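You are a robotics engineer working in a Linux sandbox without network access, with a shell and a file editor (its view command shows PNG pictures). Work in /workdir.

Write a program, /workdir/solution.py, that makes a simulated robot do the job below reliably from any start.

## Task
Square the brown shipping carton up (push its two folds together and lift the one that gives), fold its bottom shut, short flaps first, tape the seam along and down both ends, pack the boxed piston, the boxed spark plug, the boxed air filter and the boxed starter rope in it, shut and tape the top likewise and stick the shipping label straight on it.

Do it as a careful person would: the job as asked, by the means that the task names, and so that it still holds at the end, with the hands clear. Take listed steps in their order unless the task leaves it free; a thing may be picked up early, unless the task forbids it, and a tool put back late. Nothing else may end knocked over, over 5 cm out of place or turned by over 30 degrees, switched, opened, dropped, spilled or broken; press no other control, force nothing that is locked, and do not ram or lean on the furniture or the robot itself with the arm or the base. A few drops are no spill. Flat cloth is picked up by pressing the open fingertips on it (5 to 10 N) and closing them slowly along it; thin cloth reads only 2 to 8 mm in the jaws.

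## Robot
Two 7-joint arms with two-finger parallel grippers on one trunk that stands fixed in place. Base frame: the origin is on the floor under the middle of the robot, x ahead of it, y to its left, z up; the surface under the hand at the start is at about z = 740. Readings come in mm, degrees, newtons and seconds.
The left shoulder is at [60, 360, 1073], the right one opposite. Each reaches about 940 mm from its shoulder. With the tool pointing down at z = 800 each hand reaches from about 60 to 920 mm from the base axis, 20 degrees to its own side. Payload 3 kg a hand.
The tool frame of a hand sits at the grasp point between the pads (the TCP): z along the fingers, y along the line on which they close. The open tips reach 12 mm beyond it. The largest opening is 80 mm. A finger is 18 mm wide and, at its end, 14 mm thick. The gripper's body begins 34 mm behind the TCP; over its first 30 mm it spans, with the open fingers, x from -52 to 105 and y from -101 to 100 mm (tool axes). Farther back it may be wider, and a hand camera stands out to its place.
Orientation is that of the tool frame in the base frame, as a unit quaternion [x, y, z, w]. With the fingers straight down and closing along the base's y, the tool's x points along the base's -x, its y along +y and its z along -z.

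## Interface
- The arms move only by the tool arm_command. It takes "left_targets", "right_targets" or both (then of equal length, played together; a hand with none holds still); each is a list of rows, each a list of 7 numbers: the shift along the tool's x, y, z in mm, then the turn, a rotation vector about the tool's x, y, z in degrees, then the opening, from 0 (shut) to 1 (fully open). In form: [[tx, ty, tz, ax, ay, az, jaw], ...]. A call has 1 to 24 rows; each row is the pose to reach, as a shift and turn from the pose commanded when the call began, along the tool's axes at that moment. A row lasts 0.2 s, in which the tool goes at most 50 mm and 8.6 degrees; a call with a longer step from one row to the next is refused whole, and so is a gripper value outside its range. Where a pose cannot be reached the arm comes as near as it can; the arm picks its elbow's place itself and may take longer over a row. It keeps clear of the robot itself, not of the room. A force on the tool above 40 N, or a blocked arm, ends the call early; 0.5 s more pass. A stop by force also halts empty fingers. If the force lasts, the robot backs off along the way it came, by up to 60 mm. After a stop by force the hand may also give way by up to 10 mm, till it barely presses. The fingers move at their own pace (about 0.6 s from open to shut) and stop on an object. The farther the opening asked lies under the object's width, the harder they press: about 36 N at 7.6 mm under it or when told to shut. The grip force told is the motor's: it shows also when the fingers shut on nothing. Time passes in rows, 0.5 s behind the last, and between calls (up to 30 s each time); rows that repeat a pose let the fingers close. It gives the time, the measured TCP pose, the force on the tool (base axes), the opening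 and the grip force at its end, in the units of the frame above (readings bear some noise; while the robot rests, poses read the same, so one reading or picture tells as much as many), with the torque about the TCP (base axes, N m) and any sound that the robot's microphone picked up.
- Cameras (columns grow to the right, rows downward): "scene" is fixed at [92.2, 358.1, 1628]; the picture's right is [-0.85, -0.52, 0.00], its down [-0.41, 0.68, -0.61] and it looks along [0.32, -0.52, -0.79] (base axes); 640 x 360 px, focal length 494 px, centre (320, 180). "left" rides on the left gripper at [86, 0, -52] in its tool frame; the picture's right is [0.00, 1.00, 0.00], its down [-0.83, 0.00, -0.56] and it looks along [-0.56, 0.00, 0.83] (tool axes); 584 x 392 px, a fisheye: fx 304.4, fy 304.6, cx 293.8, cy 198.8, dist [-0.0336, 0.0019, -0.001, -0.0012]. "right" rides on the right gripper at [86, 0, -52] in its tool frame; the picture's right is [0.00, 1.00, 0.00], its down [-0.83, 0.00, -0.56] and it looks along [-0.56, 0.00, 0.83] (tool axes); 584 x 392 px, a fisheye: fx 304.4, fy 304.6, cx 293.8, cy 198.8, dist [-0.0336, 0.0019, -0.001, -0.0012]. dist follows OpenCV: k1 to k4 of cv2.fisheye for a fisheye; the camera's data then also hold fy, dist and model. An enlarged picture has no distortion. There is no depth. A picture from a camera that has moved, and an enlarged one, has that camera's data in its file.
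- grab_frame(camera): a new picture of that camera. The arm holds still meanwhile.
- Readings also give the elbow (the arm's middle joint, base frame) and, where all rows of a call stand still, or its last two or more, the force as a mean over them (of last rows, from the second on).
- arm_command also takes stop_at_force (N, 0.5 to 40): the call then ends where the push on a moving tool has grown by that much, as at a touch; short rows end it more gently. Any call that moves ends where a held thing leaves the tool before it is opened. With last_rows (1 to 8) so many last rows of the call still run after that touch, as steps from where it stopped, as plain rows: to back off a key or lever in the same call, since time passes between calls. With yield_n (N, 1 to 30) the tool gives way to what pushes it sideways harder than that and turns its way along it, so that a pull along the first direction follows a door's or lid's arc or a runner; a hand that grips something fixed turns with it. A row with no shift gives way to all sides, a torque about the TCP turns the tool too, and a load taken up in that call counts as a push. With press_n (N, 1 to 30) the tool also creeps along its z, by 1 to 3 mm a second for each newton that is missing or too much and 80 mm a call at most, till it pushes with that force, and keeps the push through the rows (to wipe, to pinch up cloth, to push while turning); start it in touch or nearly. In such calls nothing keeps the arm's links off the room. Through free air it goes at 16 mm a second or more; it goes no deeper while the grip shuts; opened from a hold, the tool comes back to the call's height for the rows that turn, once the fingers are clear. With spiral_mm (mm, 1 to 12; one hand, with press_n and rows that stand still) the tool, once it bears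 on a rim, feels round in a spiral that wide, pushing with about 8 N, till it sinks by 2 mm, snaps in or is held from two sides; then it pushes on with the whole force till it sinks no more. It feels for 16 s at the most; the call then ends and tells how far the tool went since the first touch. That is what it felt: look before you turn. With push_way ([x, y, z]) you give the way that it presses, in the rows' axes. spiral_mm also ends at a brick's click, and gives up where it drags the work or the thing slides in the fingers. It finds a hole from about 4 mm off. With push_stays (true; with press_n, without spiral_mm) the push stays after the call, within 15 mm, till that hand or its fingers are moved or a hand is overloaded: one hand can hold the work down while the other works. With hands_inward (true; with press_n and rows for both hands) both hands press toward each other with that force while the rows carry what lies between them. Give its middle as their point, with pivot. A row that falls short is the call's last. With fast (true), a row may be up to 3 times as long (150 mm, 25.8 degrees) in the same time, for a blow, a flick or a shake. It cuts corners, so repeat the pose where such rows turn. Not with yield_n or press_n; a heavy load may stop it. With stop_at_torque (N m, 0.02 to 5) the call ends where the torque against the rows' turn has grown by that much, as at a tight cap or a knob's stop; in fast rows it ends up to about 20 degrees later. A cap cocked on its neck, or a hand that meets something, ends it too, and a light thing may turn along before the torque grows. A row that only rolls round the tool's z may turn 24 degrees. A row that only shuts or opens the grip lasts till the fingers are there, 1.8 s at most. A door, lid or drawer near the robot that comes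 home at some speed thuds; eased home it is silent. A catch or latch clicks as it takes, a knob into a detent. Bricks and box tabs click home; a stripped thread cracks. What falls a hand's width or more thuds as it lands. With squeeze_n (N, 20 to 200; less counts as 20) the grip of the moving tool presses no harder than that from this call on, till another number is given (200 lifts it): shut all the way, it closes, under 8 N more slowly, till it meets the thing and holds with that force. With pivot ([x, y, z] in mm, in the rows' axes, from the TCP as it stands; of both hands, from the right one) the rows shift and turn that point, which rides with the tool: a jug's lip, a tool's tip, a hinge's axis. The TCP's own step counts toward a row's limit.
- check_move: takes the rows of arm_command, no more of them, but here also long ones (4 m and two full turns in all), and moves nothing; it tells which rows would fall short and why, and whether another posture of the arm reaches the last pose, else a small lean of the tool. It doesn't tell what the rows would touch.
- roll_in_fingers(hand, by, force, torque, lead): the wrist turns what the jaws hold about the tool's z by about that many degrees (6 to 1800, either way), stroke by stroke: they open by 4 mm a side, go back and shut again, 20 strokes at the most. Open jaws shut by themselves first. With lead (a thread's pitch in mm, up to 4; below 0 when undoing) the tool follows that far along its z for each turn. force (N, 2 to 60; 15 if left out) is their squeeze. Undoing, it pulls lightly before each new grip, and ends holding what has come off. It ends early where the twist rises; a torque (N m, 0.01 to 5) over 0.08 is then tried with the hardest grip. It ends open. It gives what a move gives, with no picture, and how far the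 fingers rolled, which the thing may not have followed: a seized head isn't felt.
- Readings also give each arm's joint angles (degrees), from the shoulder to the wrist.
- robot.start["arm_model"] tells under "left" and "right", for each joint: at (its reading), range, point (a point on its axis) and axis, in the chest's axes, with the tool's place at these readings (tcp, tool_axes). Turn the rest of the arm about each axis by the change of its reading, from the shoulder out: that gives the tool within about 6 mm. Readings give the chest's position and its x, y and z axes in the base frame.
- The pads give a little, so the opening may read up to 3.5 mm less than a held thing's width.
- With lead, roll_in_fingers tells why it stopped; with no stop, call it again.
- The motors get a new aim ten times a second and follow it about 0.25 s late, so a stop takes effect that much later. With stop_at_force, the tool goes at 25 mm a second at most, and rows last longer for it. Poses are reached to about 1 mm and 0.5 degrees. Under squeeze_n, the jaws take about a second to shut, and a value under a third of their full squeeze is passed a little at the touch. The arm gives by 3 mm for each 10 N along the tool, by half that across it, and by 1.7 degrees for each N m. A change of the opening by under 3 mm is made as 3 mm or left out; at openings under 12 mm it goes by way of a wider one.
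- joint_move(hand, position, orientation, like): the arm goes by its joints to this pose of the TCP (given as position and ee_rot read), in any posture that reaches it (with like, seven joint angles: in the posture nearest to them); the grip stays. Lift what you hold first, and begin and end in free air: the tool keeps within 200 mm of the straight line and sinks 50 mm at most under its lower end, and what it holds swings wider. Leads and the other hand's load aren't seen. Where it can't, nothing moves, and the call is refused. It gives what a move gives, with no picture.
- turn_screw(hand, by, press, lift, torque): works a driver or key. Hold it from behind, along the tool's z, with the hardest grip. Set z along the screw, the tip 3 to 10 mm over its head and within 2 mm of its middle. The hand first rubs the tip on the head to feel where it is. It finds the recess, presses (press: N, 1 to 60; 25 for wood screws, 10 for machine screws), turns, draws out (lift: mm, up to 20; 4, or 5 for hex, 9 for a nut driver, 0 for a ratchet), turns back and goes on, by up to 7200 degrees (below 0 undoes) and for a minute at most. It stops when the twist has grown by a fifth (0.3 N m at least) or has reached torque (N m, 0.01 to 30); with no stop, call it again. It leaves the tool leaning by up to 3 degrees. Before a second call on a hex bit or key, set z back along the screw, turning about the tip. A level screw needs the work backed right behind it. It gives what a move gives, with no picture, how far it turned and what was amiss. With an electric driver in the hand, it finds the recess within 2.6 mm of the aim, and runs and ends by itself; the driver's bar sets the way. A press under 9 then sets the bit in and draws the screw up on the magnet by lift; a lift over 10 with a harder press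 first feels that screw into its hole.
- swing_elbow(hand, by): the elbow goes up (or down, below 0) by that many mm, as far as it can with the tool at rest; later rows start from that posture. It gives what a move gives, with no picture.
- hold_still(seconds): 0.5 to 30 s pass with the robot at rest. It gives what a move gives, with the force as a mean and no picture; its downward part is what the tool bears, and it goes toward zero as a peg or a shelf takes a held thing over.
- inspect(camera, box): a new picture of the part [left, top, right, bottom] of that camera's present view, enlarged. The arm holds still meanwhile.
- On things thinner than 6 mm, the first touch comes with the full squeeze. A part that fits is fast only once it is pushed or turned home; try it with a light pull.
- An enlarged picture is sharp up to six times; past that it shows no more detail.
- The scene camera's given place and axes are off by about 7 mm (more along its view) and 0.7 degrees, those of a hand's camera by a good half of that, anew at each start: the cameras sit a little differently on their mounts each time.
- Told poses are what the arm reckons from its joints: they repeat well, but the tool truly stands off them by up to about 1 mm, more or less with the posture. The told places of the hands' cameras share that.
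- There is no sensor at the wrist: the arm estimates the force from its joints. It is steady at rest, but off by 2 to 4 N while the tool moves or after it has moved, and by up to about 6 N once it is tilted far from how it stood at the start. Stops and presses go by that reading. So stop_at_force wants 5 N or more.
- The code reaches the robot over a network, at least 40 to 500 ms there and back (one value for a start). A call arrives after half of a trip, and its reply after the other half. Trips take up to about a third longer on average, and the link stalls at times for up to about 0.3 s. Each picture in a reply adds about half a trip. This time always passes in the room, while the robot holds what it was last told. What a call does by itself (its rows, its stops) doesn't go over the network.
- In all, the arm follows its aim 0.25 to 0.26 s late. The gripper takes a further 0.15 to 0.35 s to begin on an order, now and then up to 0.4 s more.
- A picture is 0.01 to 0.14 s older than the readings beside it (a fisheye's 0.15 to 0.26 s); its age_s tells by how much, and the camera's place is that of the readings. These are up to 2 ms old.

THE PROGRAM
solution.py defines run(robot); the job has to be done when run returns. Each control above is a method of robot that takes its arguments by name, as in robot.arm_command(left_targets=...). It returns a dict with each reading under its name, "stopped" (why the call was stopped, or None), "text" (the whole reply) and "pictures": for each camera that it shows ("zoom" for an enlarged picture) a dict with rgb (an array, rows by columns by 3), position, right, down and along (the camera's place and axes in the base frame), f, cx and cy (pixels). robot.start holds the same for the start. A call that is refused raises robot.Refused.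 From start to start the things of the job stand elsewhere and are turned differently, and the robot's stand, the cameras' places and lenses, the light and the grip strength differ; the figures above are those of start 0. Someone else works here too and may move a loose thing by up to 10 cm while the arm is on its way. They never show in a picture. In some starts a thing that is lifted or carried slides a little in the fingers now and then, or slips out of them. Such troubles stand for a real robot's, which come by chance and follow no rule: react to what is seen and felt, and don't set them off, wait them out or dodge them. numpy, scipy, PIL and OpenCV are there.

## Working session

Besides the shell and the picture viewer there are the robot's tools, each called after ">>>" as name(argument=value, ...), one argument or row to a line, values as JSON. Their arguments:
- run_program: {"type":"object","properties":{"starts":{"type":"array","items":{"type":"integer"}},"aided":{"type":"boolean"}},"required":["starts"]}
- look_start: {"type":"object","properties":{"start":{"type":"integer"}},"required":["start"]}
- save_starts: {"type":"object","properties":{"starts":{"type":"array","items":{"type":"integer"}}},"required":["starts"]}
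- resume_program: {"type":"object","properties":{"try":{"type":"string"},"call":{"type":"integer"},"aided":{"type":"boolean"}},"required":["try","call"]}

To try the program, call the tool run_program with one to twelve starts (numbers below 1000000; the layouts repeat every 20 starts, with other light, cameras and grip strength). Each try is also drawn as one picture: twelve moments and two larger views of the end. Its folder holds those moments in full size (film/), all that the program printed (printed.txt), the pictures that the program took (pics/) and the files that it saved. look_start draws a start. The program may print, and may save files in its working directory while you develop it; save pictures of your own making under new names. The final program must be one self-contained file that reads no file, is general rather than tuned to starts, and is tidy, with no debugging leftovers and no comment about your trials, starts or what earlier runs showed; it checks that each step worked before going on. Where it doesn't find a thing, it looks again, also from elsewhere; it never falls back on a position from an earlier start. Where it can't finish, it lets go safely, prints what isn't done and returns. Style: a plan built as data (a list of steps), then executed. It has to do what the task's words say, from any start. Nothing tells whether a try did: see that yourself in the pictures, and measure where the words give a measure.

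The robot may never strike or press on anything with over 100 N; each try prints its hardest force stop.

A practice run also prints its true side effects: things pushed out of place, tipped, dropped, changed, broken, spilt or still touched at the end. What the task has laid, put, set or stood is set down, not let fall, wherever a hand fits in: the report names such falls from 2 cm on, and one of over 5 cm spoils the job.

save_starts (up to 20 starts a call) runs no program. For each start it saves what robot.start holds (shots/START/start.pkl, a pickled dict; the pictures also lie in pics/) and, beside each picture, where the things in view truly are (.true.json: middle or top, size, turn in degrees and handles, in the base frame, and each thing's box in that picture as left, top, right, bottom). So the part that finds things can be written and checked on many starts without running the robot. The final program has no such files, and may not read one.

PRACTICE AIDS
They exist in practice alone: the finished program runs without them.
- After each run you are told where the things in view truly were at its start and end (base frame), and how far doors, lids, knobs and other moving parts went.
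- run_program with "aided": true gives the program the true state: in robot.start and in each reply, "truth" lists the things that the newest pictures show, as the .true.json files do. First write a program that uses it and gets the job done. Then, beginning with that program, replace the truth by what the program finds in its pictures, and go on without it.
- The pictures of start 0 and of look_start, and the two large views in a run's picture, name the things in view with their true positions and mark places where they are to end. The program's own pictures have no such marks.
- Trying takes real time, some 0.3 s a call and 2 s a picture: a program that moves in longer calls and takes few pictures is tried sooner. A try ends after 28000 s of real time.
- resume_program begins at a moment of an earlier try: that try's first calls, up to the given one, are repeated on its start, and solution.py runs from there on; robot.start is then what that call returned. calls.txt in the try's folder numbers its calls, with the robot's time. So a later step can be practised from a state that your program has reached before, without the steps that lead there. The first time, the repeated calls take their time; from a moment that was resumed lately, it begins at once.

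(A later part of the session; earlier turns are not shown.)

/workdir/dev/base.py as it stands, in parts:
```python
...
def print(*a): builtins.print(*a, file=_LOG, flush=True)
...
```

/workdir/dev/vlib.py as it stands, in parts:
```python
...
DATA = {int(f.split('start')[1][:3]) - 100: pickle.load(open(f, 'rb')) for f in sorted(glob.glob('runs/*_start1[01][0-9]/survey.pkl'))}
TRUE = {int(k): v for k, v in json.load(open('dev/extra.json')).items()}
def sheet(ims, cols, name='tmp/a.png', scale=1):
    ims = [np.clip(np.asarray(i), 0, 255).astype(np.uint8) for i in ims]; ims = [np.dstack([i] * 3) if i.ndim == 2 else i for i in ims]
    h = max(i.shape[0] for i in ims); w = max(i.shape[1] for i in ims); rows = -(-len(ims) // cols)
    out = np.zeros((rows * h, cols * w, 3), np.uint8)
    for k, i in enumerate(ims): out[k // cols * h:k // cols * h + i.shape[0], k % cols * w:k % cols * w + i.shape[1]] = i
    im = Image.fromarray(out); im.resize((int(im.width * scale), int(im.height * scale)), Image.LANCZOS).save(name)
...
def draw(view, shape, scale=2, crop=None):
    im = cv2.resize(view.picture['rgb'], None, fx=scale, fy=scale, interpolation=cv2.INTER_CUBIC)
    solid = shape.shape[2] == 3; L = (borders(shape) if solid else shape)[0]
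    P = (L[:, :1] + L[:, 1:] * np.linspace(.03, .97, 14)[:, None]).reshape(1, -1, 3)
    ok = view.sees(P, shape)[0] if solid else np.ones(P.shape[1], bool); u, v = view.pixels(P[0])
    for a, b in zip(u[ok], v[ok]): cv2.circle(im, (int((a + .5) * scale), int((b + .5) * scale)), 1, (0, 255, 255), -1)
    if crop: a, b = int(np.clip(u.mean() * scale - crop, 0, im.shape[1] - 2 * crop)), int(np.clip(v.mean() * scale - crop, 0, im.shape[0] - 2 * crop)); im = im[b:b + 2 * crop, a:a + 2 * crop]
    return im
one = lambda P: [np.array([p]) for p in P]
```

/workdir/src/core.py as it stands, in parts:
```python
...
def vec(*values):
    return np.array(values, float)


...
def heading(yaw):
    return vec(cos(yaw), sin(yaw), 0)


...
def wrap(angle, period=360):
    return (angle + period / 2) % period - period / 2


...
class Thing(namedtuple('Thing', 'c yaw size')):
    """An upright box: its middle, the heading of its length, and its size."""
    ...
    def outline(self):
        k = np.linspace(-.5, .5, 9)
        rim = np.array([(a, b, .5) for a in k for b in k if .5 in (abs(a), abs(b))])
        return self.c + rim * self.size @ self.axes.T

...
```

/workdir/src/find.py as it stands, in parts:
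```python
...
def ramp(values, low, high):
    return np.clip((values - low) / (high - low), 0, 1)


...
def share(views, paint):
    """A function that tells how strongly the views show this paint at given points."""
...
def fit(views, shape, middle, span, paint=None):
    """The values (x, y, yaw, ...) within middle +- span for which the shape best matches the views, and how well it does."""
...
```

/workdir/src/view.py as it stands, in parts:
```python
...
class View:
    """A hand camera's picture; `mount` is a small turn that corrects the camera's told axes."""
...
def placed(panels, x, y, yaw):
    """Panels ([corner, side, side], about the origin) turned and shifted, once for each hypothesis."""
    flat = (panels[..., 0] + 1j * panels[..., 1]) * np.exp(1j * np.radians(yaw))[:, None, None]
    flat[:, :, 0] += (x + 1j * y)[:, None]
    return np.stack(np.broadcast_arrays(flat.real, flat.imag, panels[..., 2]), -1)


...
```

View /workdir/tmp/a.png

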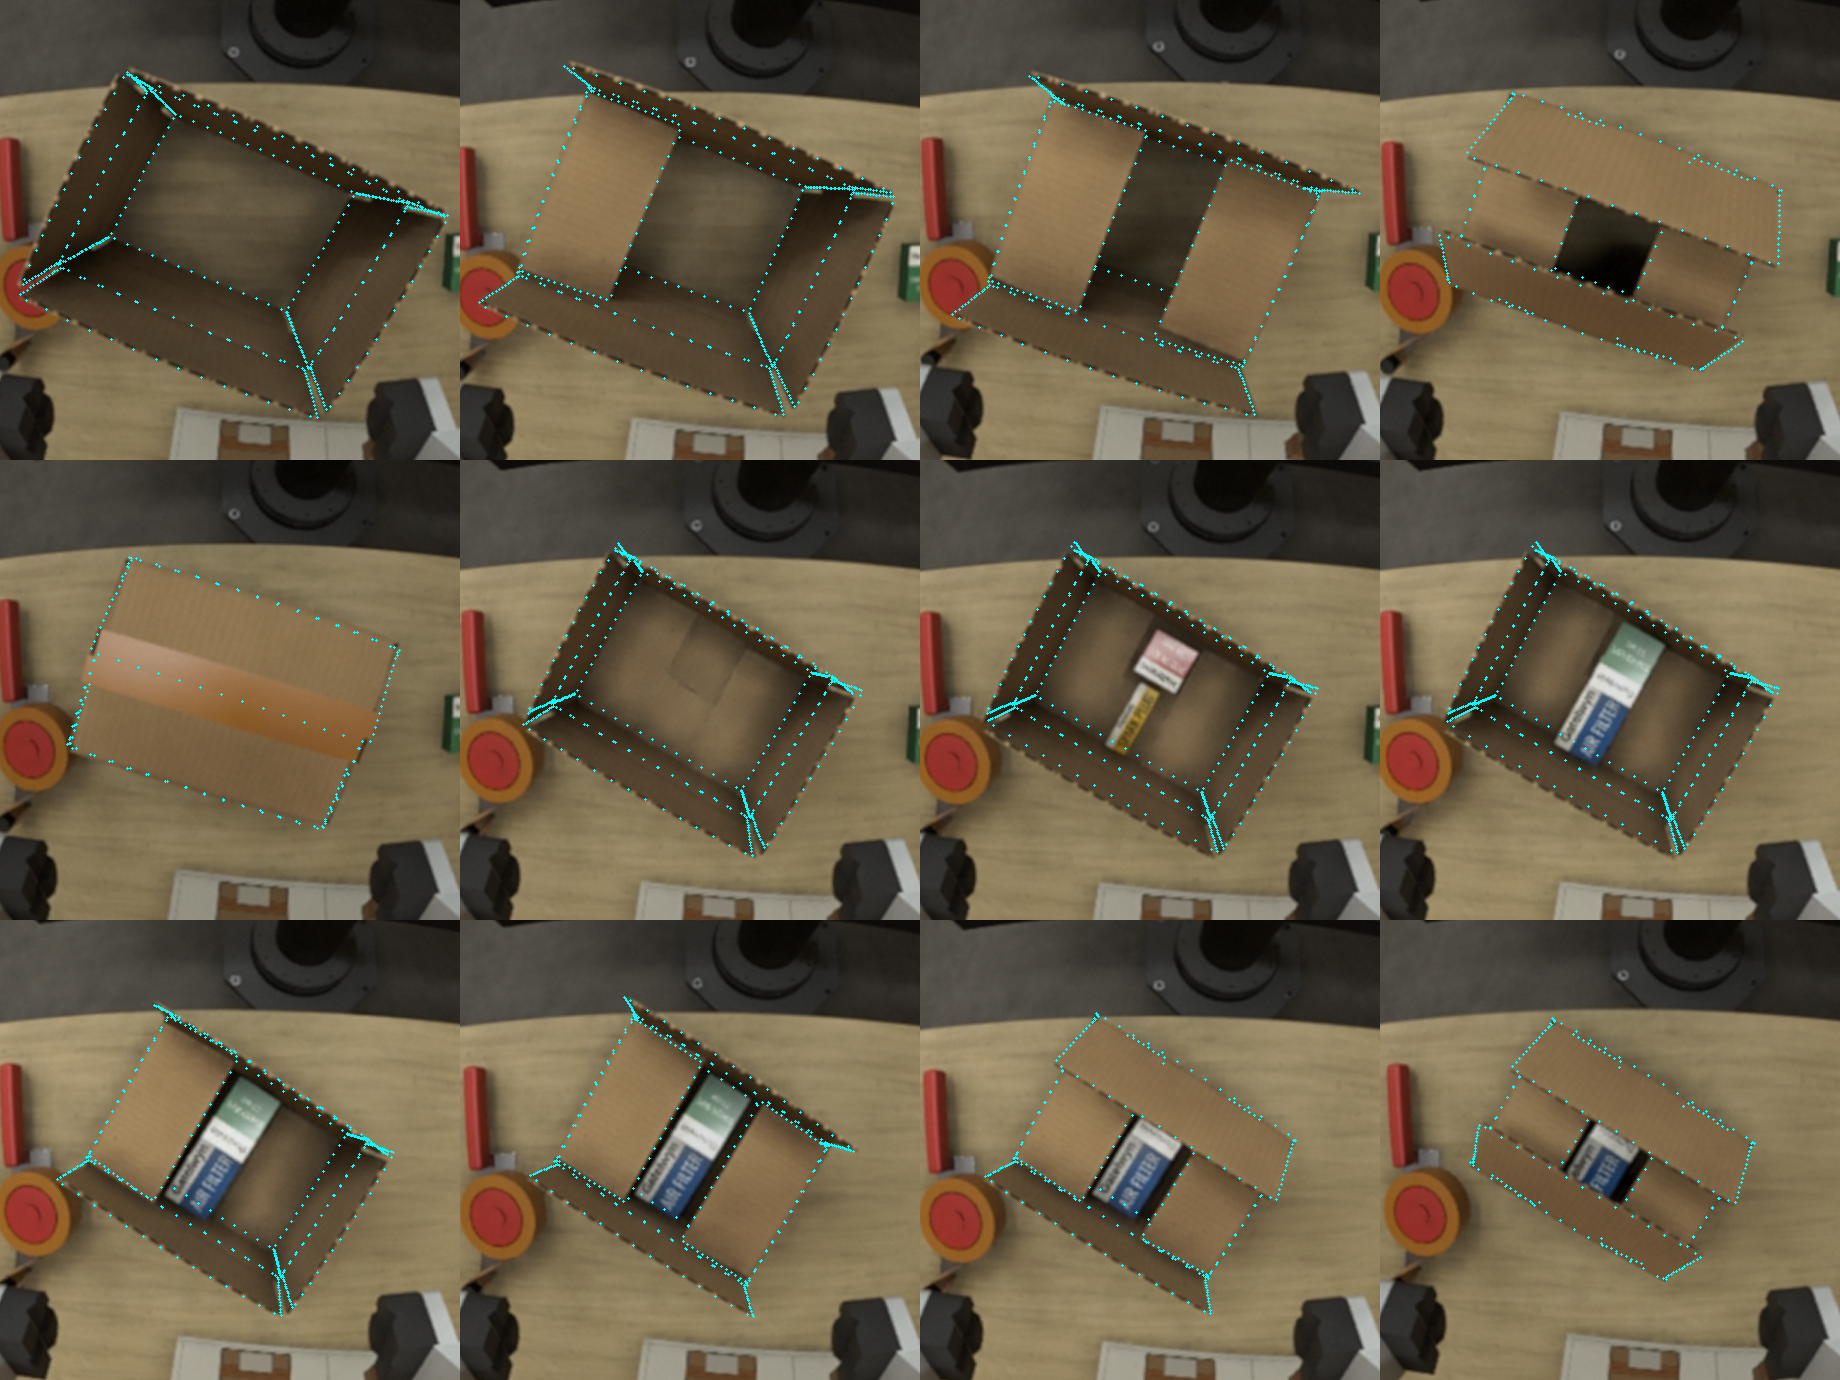

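```bash
cd /workdir && cat dev/mock.py dev/mockeyes.py dev/mall tmp/plan.py; python3 - <<'E'
exec(open('dev/vlib.py').read())
for n in range(20):
    T=TRUE[n]; g=T['red tape gun']['centre']; l=T['carton leaflet']; c=T['brown shipping carton']; f=vec(*c['centre'])+85*heading(c['yaw']); lb=T['shipping label']
    L=Thing(vec(*l['centre']),l['yaw'],vec(*l['size'])).outline()
    print(n,'edge',g[0]-214,'gy',g[1],'leaf',l['centre'][0]-g[0]+214,l['centre'][1],l['yaw'],'minx',round(L[:,0].min()-g[0]+214),'flat',f[:2]-[g[0]-214,0],c['yaw'],'label',lb['centre'][:2],lb['yaw'],'items y',[T['boxed '+k]['centre'][:2] for k in ('piston','spark plug','air filter','starter rope')])
E
```

```text
"""usage: python3 dev/mock.py layouts... ; kinematic dry run of the plan in tmp/plan.py"""
import sys, os, pickle, json, glob, builtins, traceback, time
os.chdir('/workdir/tmp')
exec(open('/workdir/src/core.py').read())
np.set_printoptions(precision=0, suppress=True, linewidth=200)
V = os.environ.get('V')
def log(*a):
    if V: print(*a)
def note(*a, **k): pass
shot = note
CAMERA_AT = vec(86, 0, -52)
CAMERA_AXES = np.column_stack([Y, vec(-.827, 0, -.562), vec(-.562, 0, .827)])
def looking(eye, target, down):
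    z = unit(target - eye); y = unit(down - z * (down @ z))
    R = np.column_stack([np.cross(y, z), y, z]) @ CAMERA_AXES.T
    return Pose(eye - R @ CAMERA_AT, R, 80)
def layout(s):
    T = {}
    for f in glob.glob(f'/workdir/shots/{s}/pics/*.true.json'):
        d = json.load(open(f)); d = d['things'] if isinstance(d, dict) else d
        for t in d: T[t['name']] = t
    extra = json.load(open('/workdir/dev/extra.json')).get(str(s), {})
    T.update(extra); return T
def boxpts(x0, x1, y0, y1, z0, z1, n=(3, 3, 3)): return [(x, y, z) for x in np.linspace(x0, x1, n[0]) for y in np.linspace(y0, y1, n[1]) for z in np.linspace(z0, z1, n[2])]
BODY = np.array(boxpts(-20, 20, -100, 100, -36, -100, (2, 11, 3)) + boxpts(-52, -28, -16, 16, -46, -82, (2, 2, 2)) + [(x, y, z) for y in (-13, 13) for x, z in ((78, -48), (95, -59), (115, -72), (105, -90))])
def mock_points(jaw): return np.vstack([BODY] + [boxpts(-8.7, 8.7, s * jaw / 2, s * (jaw / 2 + 13.5), 12.4, -20, (2, 2, 2)) for s in (-1, 1)])
class Robot:
    class Refused(Exception): pass
    def __init__(s, n):
        s.start = pickle.load(open(f'/workdir/shots/{n}/start.pkl', 'rb')); s.T = layout(n)
        s.arms = {k: Arm(s.start, k) for k in SIDES}; s.Q = {k: vec(*s.start[k + '_joint angles']) for k in SIDES}
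        s.aim = {k: s.pose(k) for k in SIDES}; s.t = 0; s.reset(); s.calls = 0; s.jaw = {k: 80 for k in SIDES}
    def reset(s): s.worst = {'left': 99, 'right': 99, 'apart': 999, 'leaf': 999, 'obj': (999, '')}; s.jm = 0
    def pose(s, k):
        p, R, *_ = s.arms[k].forward(s.Q[k][None]); return Pose(p[0], R[0], 80)
    def reply(s, stopped=None, text='heard: snap'):
        r = dict(stopped=stopped, text=text, time=s.t); s.calls += 1
        for k in SIDES:
            q = s.pose(k); r[k + '_position'] = q.p; r[k + '_ee_rot'] = Rotation.from_matrix(q.R).as_quat(); r[k + '_gripper_width'] = s.jaw[k]
            r[k + '_wrist_force'] = vec(0, 0, 0); r[k + '_joint angles'] = s.Q[k]; r[k + '_finger_force'] = 0; r[k + '_torque'] = vec(0, 0, 0)
        return r
    def check(s):
        B = {k: s.hands.arms[k].balls(s.Q[k][None])[0] for k in SIDES}
        for k in SIDES:
            s.worst[k] = min(s.worst[k], s.hands.arms[k].comfort(s.Q[k][None], None)[0])
            c = B[k][:, :3]; r = B[k][:, 3]; x0 = s.edge + 415; h = np.clip(c[:, 2], 740, 1005)
            d = np.linalg.norm([np.maximum(0, x0 + (h - 740) * .3 - c[:, 0]), np.maximum(0, abs(c[:, 1] + 240) - 270), c[:, 2] - h], axis=0) - r
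            if V == '2' and d.min() < min(0, s.worst['leaf']): print(k, d.argmin(), c[d.argmin()], s.Q[k])
            s.worst['leaf'] = min(s.worst['leaf'], d.min())
            q = s.pose(k); P = q.p + mock_points(s.jaw[k]) @ q.R.T
            for name, box in s.boxes.items():
                if (name.startswith('gun') or name == s.skip) and s.step in s.allowed: continue
                d = abs((P - box.c) @ box.axes) - box.size / 2; d = np.linalg.norm(np.maximum(d, 0), axis=1) + np.minimum(d.max(1), 0)
                e = abs((c[14:19] - box.c) @ box.axes) - box.size / 2; e = np.linalg.norm(np.maximum(e, 0), axis=1) - r[14:19]
                s.worst['obj'] = min(s.worst['obj'], (min(d.min(), e.min()), k[0] + ':' + name))
        s.worst['apart'] = min(s.worst['apart'], (cdist(B['left'][:, :3], B['right'][:, :3]) - B['right'][:, 3] - B['left'][:, 3:]).min())
    def arm_command(s, **kw):
        rows = {k: kw[k + '_targets'] for k in SIDES if k + '_targets' in kw}; st = dict(s.aim); n = len(next(iter(rows.values()))); assert n <= 24
        for i in range(n):
            for k, rr in rows.items():
                row = np.array(rr[i]); q = Pose(st[k].p + st[k].R @ row[:3], st[k].R @ Rotation.from_rotvec(row[3:6], degrees=True).as_matrix(), 80)
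                g = s.aim[k].gap(q); assert kw.get('fast') or (g[0] <= 50.01 and g[1] <= 8.61), g
                s.aim[k] = q; s.jaw[k] = row[6] * 80
                for _ in range(3): s.Q[k] = np.clip(s.arms[k].step(s.Q[k][None], q)[0][0], s.arms[k].low, s.arms[k].high)
                if max(s.pose(k).gap(q)) > 2: s.aim[k] = s.pose(k); return s.reply(None, 'out of reach')
            s.check(); s.t += .2
        s.t += .9
        return s.reply('as much as was asked' if 'stop_at_force' in kw else None)
    def joint_move(s, hand, position, orientation, like):
        q = Pose(vec(*position), Rotation.from_quat(orientation).as_matrix(), 80); Q = vec(*like)
        for _ in range(5): Q = s.arms[hand].step(Q[None], q)[0][0]
        Q0 = s.Q[hand]; keep = dict(s.worst)
        for k in np.linspace(0, 1, 9):
            s.Q[hand] = Q0 + k * (Q - Q0); s.check()
        s.worst.update({k: keep[k] for k in SIDES})
        s.aim[hand] = q; s.jm += 1; s.t += 3.5; log('    jm', hand, Q); return s.reply()
    def hold_still(s, seconds): s.t += seconds; return s.reply()
NAMES = ['q1','q2','q3','q4','q5','q6','q7','sing','elbz','wall','wristz','mast','other']
def parts(arm, q, other=None):
    Q = q[None]; B = arm.balls(Q); centres, radii = B[..., :3], B[0, :, 3]; elbow, wrist = centres[:, 5:7].mean(1), centres[:, 14:16]
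    m = [*np.minimum(Q - arm.low, arm.high - Q)[0], q[5] - 3, (elbow[0, 2] - 1020) / 4, (480 - elbow[0, 1]) / 3, (wrist[..., 2].min() - 820) / 2, (np.hypot(centres[..., 0], centres[..., 1]) - radii - 60).min() / 3,
         99 if other is None else (cdist(centres[0], other[:, :3]) - radii[:, None] - other[:, 3]).min() / 2]
    return f'{NAMES[int(np.argmin(m))]}={min(m):.0f}'
_bp = Arm.best_posture
def best_posture(self, path, now, others):
    tr, m = _bp(self, path, now, others)
    self.why = 'first pose unreachable' if tr is None else f'{m:.0f}: ' + ' '.join(parts(self, q, o) + ('' if max(Pose(*[a[0] for a in self.forward(q[None])[:2]], 0).gap(p)) < 2 else '(FAR)') for q, o, p in zip(tr, others, path)) + f' q0={tr[0]}'
    if V and m < 8: print('      ', self.why)
    return tr, m
Arm.best_posture = best_posture
exec(open('/workdir/dev/mockeyes.py').read())
exec(open('/workdir/src/skills.py').read())
exec(open('/workdir/tmp/plan.py').read())
def dry(n, flat=None, steps=None):
    robot = Robot(n); robot.edge = robot.T['red tape gun']['centre'][0] - 214; job = Job(robot); robot.hands = job.hands; robot.boxes = job.eyes.boxes(); robot.skip = None; robot.allowed = ('take_gun', 'hold_shut', 'tape', 'put_gun_back', 'pack', 'label'); out = []; t0 = time.process_time()
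    if flat: job.eyes.flat = Thing(vec(*flat[:2], 745), flat[2], vec(410, 272, 10)); robot.boxes = {}; robot.edge = 500
    res = []
    for name, *args in steps or STEPS:
        robot.reset(); bad = ''; robot.step = name
        try: getattr(job, name)(*args)
        except Trouble as e: bad = ' !!' + str(e) + ' @' + ','.join(f.name for f in traceback.extract_tb(e.__traceback__)[2:]) + ('\n      ' + job.hands.arms[str(e).split()[1]].why if 'posture' in str(e) else '')
        if name == 'make_room' and not bad: f0 = job.eyes.flat; job.eyes.flat = f = job.room_for_squaring(f0); out.append(f'{f0.c[:2]}{f0.yaw:.0f}>{(f.c - f0.c)[:2]}{f.yaw:.0f}')
        w = robot.worst; msg = f"{name[:12]}[l{w['left']:.0f} r{w['right']:.0f} a{w['apart']:.0f} f{w['leaf']:.0f} {w['obj'][1]}{w['obj'][0]:.0f} j{robot.jm}]{bad}"
        if V or bad or min(w['left'], w['right']) < 6 or w['apart'] < 12 or w['leaf'] < 5 or w['obj'][0] < 6: out.append(msg)
        log(msg); res.append('X' if bad else f"{min(w['left'], w['right']):.0f}" + 'lr'[int(w['left'] > w['right'])])
        if bad: break
    if flat: return res
    print(n, f'e{robot.edge:.0f} t{robot.t:.0f}', *([] if V else out), flush=True)
for n in map(int, sys.argv[1:]): dry(n)
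class Eyes:
    def __init__(s, robot, hands):
        s.T, s.hands = robot.T, hands; c = s.T['brown shipping carton']
        s.flat = Thing(level(vec(*c['centre']) + 85 * heading(c['yaw']), TABLE + 5), c['yaw'] % 360, vec(410, 272, 10))
    def thing(self, t):
        if t['name'] == 'red tape gun': return Thing(vec(*t['centre']) + turn(Z, t['yaw']) @ vec(-37.1, -16.9, 0), t['yaw'], vec(0, 0, 0))
        return Thing(vec(*t['centre']), t['yaw'], vec(*t['size']))
    def survey(s):
        s.hands.ready('right', [looking(vec(430, -450, 1260), vec(560, -450, 740), X)]); s.hands.ready('left', [looking(vec(450, 200, 1260), vec(580, 200, 740), X)])
        return s.T['red tape gun']['centre'][0] - 214, {k.split()[-1]: s.thing(t) for k, t in s.T.items() if 'carton' not in k and 'leaflet' not in k}
    def flat_carton(s):
        s.hands.ready('right', [looking(vec(430, -200, 1260), vec(560, -200, 740), X)]); return s.flat
    def carton(s, guess, state):
        s.hands.ready('right', [looking(vec(min(guess.c[0] - 50, 480), guess.c[1], 1300), guess.c + 100 * Z, X)]); return guess
    def gun(s):
        s.hands.ready('right', [looking(vec(470, -490, 1200), vec(550, -490, 740), X)]); return s.thing(s.T['red tape gun'])
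    def boxes(s):
        B = {k.split()[-1]: s.thing(t) for k, t in s.T.items() if 'carton' not in k and 'leaflet' not in k}
        g = B.pop('gun'); B['gunA'] = g.part(vec(-52, 0, 0), vec(130, 22, 28)); B['gunB'] = g.part(vec(71, 28, 0), vec(100, 100, 52)); B['gunC'] = g.part(vec(177, -32, 0), vec(24, 24, 52))
        return B
    def items(s):
        s.hands.ready('left', [looking(vec(450, 200, 1260), vec(580, 200, 740), X)]); return {}
    def label(s):
        s.items(); return s.thing(s.T['shipping label'])
#!/bin/bash
cd /workdir; export OMP_NUM_THREADS=1 OPENBLAS_NUM_THREADS=1
(python3 dev/mock.py 0 1 2 3 4 5 6 7 8 9 > tmp/m1 2>&1 &  python3 dev/mock.py 10 11 12 13 14 15 16 17 18 19 > tmp/m2 2>&1; wait); cat tmp/m1 tmp/m2 | cut -c1-${1:-260}
def bear(self, pose, normal, force, unloaded):
    off = -normal * (3 if abs(normal[2]) < .5 else 0)
    self.hands.go('right', pose.by(off)); return off
Job.bear = bear
def seal(z): return [('fold_short_flaps', z), ('fold_long_flaps', z), ('see_carton', z, 'longs'), ('take_gun',), ('hold_shut',), ('tape',), ('park', 'left'), ('put_gun_back',)]
STEPS=[('survey',), ('make_room',), ('square_up',), ('stand_up',)] + seal(ON_FLAPS) + [('turn_upright',)] + seal(UPRIGHT) + [('lay_label',), ('press_label',)]
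0 edge 280.0 gy -506.0 leaf 499.0 -185.0 -82.0 minx 374 flat [ 141.5 -218. ] -89.0 label [646.0, 185.0] -99.0 items y [[419.0, 200.0], [393.0, 297.0], [530.0, 92.0], [361.0, 101.0]]
1 edge 280.0 gy -506.0 leaf 562.0 -188.0 -92.0 minx 458 flat [ 104.8 -177.7] -80.0 label [659.0, 170.0] -106.0 items y [[414.0, 261.0], [376.0, 151.0], [515.0, 216.0], [550.0, 36.0]]
2 edge 230.0 gy -506.0 leaf 529.0 -203.0 -102.0 minx 391 flat [ 183.3 -197. ] -81.0 label [567.0, 167.0] -97.0 items y [[337.0, 72.0], [286.0, 224.0], [413.0, 319.0], [450.0, 114.0]]
3 edge 330.0 gy -456.0 leaf 552.0 -72.0 -97.0 minx 431 flat [ 186.8 -138.2] -82.0 label [633.0, 238.0] -87.0 items y [[410.0, 161.0], [431.0, 283.0], [534.0, 198.0], [553.0, 120.0]]Traceback (most recent call last):
  File "<stdin>", line 3, in <module>
KeyError: 'carton leaflet'
```

```bash
cd /workdir && python3 - <<'E'
exec(open('dev/vlib.py').read())
for n in range(20):
    T=dict(TRUE[n])
    for f in glob.glob(f'shots/{n}/pics/*.true.json'):
        d = json.load(open(f)); d = d['things'] if isinstance(d, dict) else d
        for t in d: T.setdefault(t['name'], t)
    g=T['red tape gun']['centre']; l=T.get('carton leaflet'); c=T['brown shipping carton']; f=vec(*c['centre'])+85*heading(c['yaw']); lb=T['shipping label']; e=g[0]-214
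    s='?'
    if l: L=Thing(vec(*l['centre']),l['yaw'],vec(*l['size'])).outline(); s=f"{l['centre'][0]-e:.0f} {l['centre'][1]:.0f} {l['yaw']:.0f} minx {L[:,0].min()-e:.0f}"
    print(n,f'edge {e:.0f} gy {g[1]:.0f} leaf',s,'flat',(f[:2]-[e,0]).round(),c['yaw'],'label',lb['centre'][:2],lb['yaw'],'min item y',min(T['boxed '+k]['centre'][1] for k in ('piston','spark plug','air filter','starter rope')))
sheet([DATA[n]['scene'][0]['rgb'] for n in (0,4,6,7,11,17)],3)
E
```

```text
0 edge 280 gy -506 leaf 499 -185 -82 minx 374 flat [ 141. -218.] -89.0 label [646.0, 185.0] -99.0 min item y 92.0
1 edge 280 gy -506 leaf 562 -188 -92 minx 458 flat [ 105. -178.] -80.0 label [659.0, 170.0] -106.0 min item y 36.0
2 edge 230 gy -506 leaf 529 -203 -102 minx 391 flat [ 183. -197.] -81.0 label [567.0, 167.0] -97.0 min item y 72.0
3 edge 330 gy -456 leaf 552 -72 -97 minx 431 flat [ 187. -138.] -82.0 label [633.0, 238.0] -87.0 min item y 120.0
4 edge 380 gy -506 leaf ? flat [ 199. -206.] -97.0 label [710.0, 98.0] -94.0 min item y 63.0
5 edge 280 gy -456 leaf 505 -230 -96 minx 387 flat [ 110. -152.] -90.0 label [657.0, 142.0] -54.0 min item y 122.0
6 edge 330 gy -506 leaf ? flat [ 231. -156.] -10.0 label [703.0, 159.0] -86.0 min item y 69.0
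7 edge 430 gy -456 leaf ? flat [ 200. -130.] -90.0 label [770.0, 200.0] -90.0 min item y 221.0
8 edge 280 gy -506 leaf 545 -204 -86 minx 434 flat [ 191. -199.] -98.0 label [654.0, 141.0] -59.0 min item y 74.0
9 edge 380 gy -506 leaf 563 -297 -93 minx 456 flat [ 181. -173.] -119.0 label [796.0, 69.0] -52.0 min item y 133.0
10 edge 330 gy -506 leaf 497 -257 -86 minx 386 flat [ 146. -167.] -102.0 label [736.0, 58.0] -90.0 min item y 142.0
11 edge 330 gy -406 leaf 584 -200 -87 minx 477 flat [238. -65.] -73.0 label [665.0, 265.0] -100.0 min item y 46.0
12 edge 380 gy -506 leaf ? flat [ 185. -184.] -63.0 label [733.0, 150.0] -77.0 min item y 104.0
13 edge 380 gy -506 leaf ? flat [ 200. -180.] -90.0 label [720.0, 150.0] -90.0 min item y 122.0
14 edge 380 gy -506 leaf ? flat [ 283. -184.] -94.0 label [741.0, 195.0] -64.0 min item y 108.0
15 edge 380 gy -456 leaf 556 -284 -87 minx 449 flat [ 159. -165.] -103.0 label [760.0, 175.0] -74.0 min item y 113.0
16 edge 280 gy -506 leaf 527 -297 -80 minx 395 flat [ 142. -222.] -95.0 label [686.0, 93.0] -66.0 min item y 64.0
17 edge 380 gy -506 leaf ? flat [ 114. -177.] -84.0 label [706.0, 104.0] -102.0 min item y 125.0
18 edge 380 gy -506 leaf 520 -353 -87 minx 413 flat [ 185. -215.] -78.0 label [752.0, 130.0] -95.0 min item y 48.0
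19 edge 380 gy -506 leaf ? flat [ 220. -174.] -107.0 label [676.0, 149.0] -105.0 min item y 129.0
```

View /workdir/tmp/a.png

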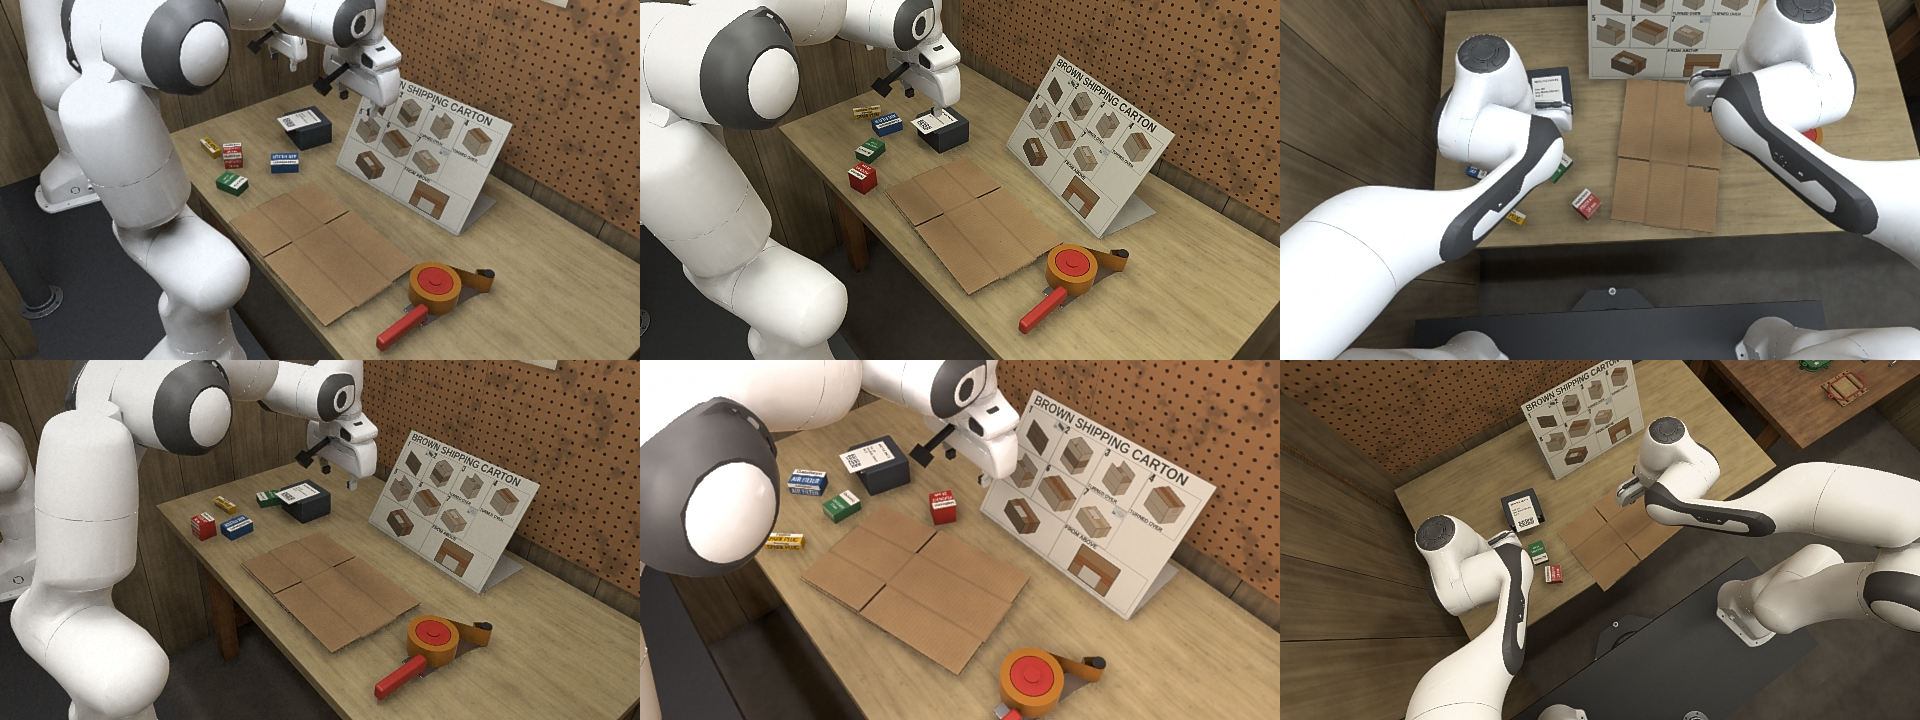

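```bash
cd /workdir && cat > dev/v9.py <<'E'
exec(open('dev/vlib.py').read()); exec(open('src/view.py').read()); exec(open('src/find.py').read())
M=pickle.load(open('tmp/mounts.pkl','rb')); ims=[]
def grey(view): return ramp(view.tone[..., 0], -.35, -.2) * ramp(np.hypot(view.tone[..., 1] + .1, view.tone[..., 2] - .21), .12, .08)
def shape(x,y,yaw,back,w=420):
    return placed(np.stack([0*back[:,None]+vec(-w/2,0,742),0*back[:,None]+w*X,back[:,None]*Y+263*Z],1)[:,None],x,y,yaw)
for n in range(20):
    V=[View(DATA[n][k][0],M[n,'r']) for k in ('rc0','rc1','rw')]; T=TRUE[n]; e=T['red tape gun']['centre'][0]-214
    P,s=fit(V,shape,[e+450,-220,270,125],[120,200,25,30],share(V,grey)); l=T.get('carton leaflet')
    print(n,P-[e,0,0,0],round(s,2),(P[:2]-(vec(*l['centre'])-96.5*heading(l['yaw']+90))[:2],wrap(P[2]-l['yaw']).round(1)) if l else '')
    if n in(0,7,14): ims+=[draw(v,shape(*one(P)),1) for v in V]
sheet(ims,3)
E
python3 dev/v9.py
```

```text
0 [ 404.9 -199.7  277.9  130.2] 0.61 (array([ 1.4, -1.3]), np.float64(-0.1))
1 [ 466.8 -184.9  268.2  121. ] 0.6 (array([ 1.2, -0.3]), np.float64(0.2))
2 [ 435.5 -182.1  258.8  137. ] 0.59 (array([0.9, 0.8]), np.float64(0.8))
3 [459.1 -59.2 263.1 118.4] 0.62 (array([2.9, 1. ]), np.float64(0.1))
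4 [ 435.4 -260.3  257.6  122.9] 0.61 
5 [ 412.8 -216.7  264.1  136.5] 0.6 (array([3.8, 3.2]), np.float64(0.1))
6 [ 449.3 -157.5  266.4  137.3] 0.63 
7 [ 484.8 -178.9  270.3   93.2] 0.61 
8 [ 447.2 -208.7  274.   156.9] 0.63 (array([-1.6,  2. ]), np.float64(-0.0))
9 [ 468.5 -292.6  266.7  106.7] 0.62 (array([ 1.9, -0.6]), np.float64(-0.3))
10 [ 405.2 -263.5  273.6  124.8] 0.63 (array([4.4, 0.2]), np.float64(-0.4))
11 [ 483.8 -203.4  272.5  110.1] 0.58 (array([-3.9,  1.7]), np.float64(-0.5))
12 [ 452.5 -210.2  266.4   96.9] 0.61 
13 [ 482.4 -229.8  269.4  142.8] 0.62 
14 [ 441.7 -331.   260.3  124.6] 0.61 
15 [ 459.1 -286.4  272.8  155.8] 0.63 (array([-0.6,  2.6]), np.float64(-0.2))
16 [ 429.9 -311.7  279.7  150.8] 0.64 (array([-2.1,  2.1]), np.float64(-0.3))
17 [ 410.4 -277.6  271.4  153.5] 0.64 
18 [ 422.8 -357.4  273.   120.9] 0.61 (array([-0.9,  0.7]), np.float64(0.0))
19 [ 392.5 -160.4  260.5  142. ] 0.61 
```

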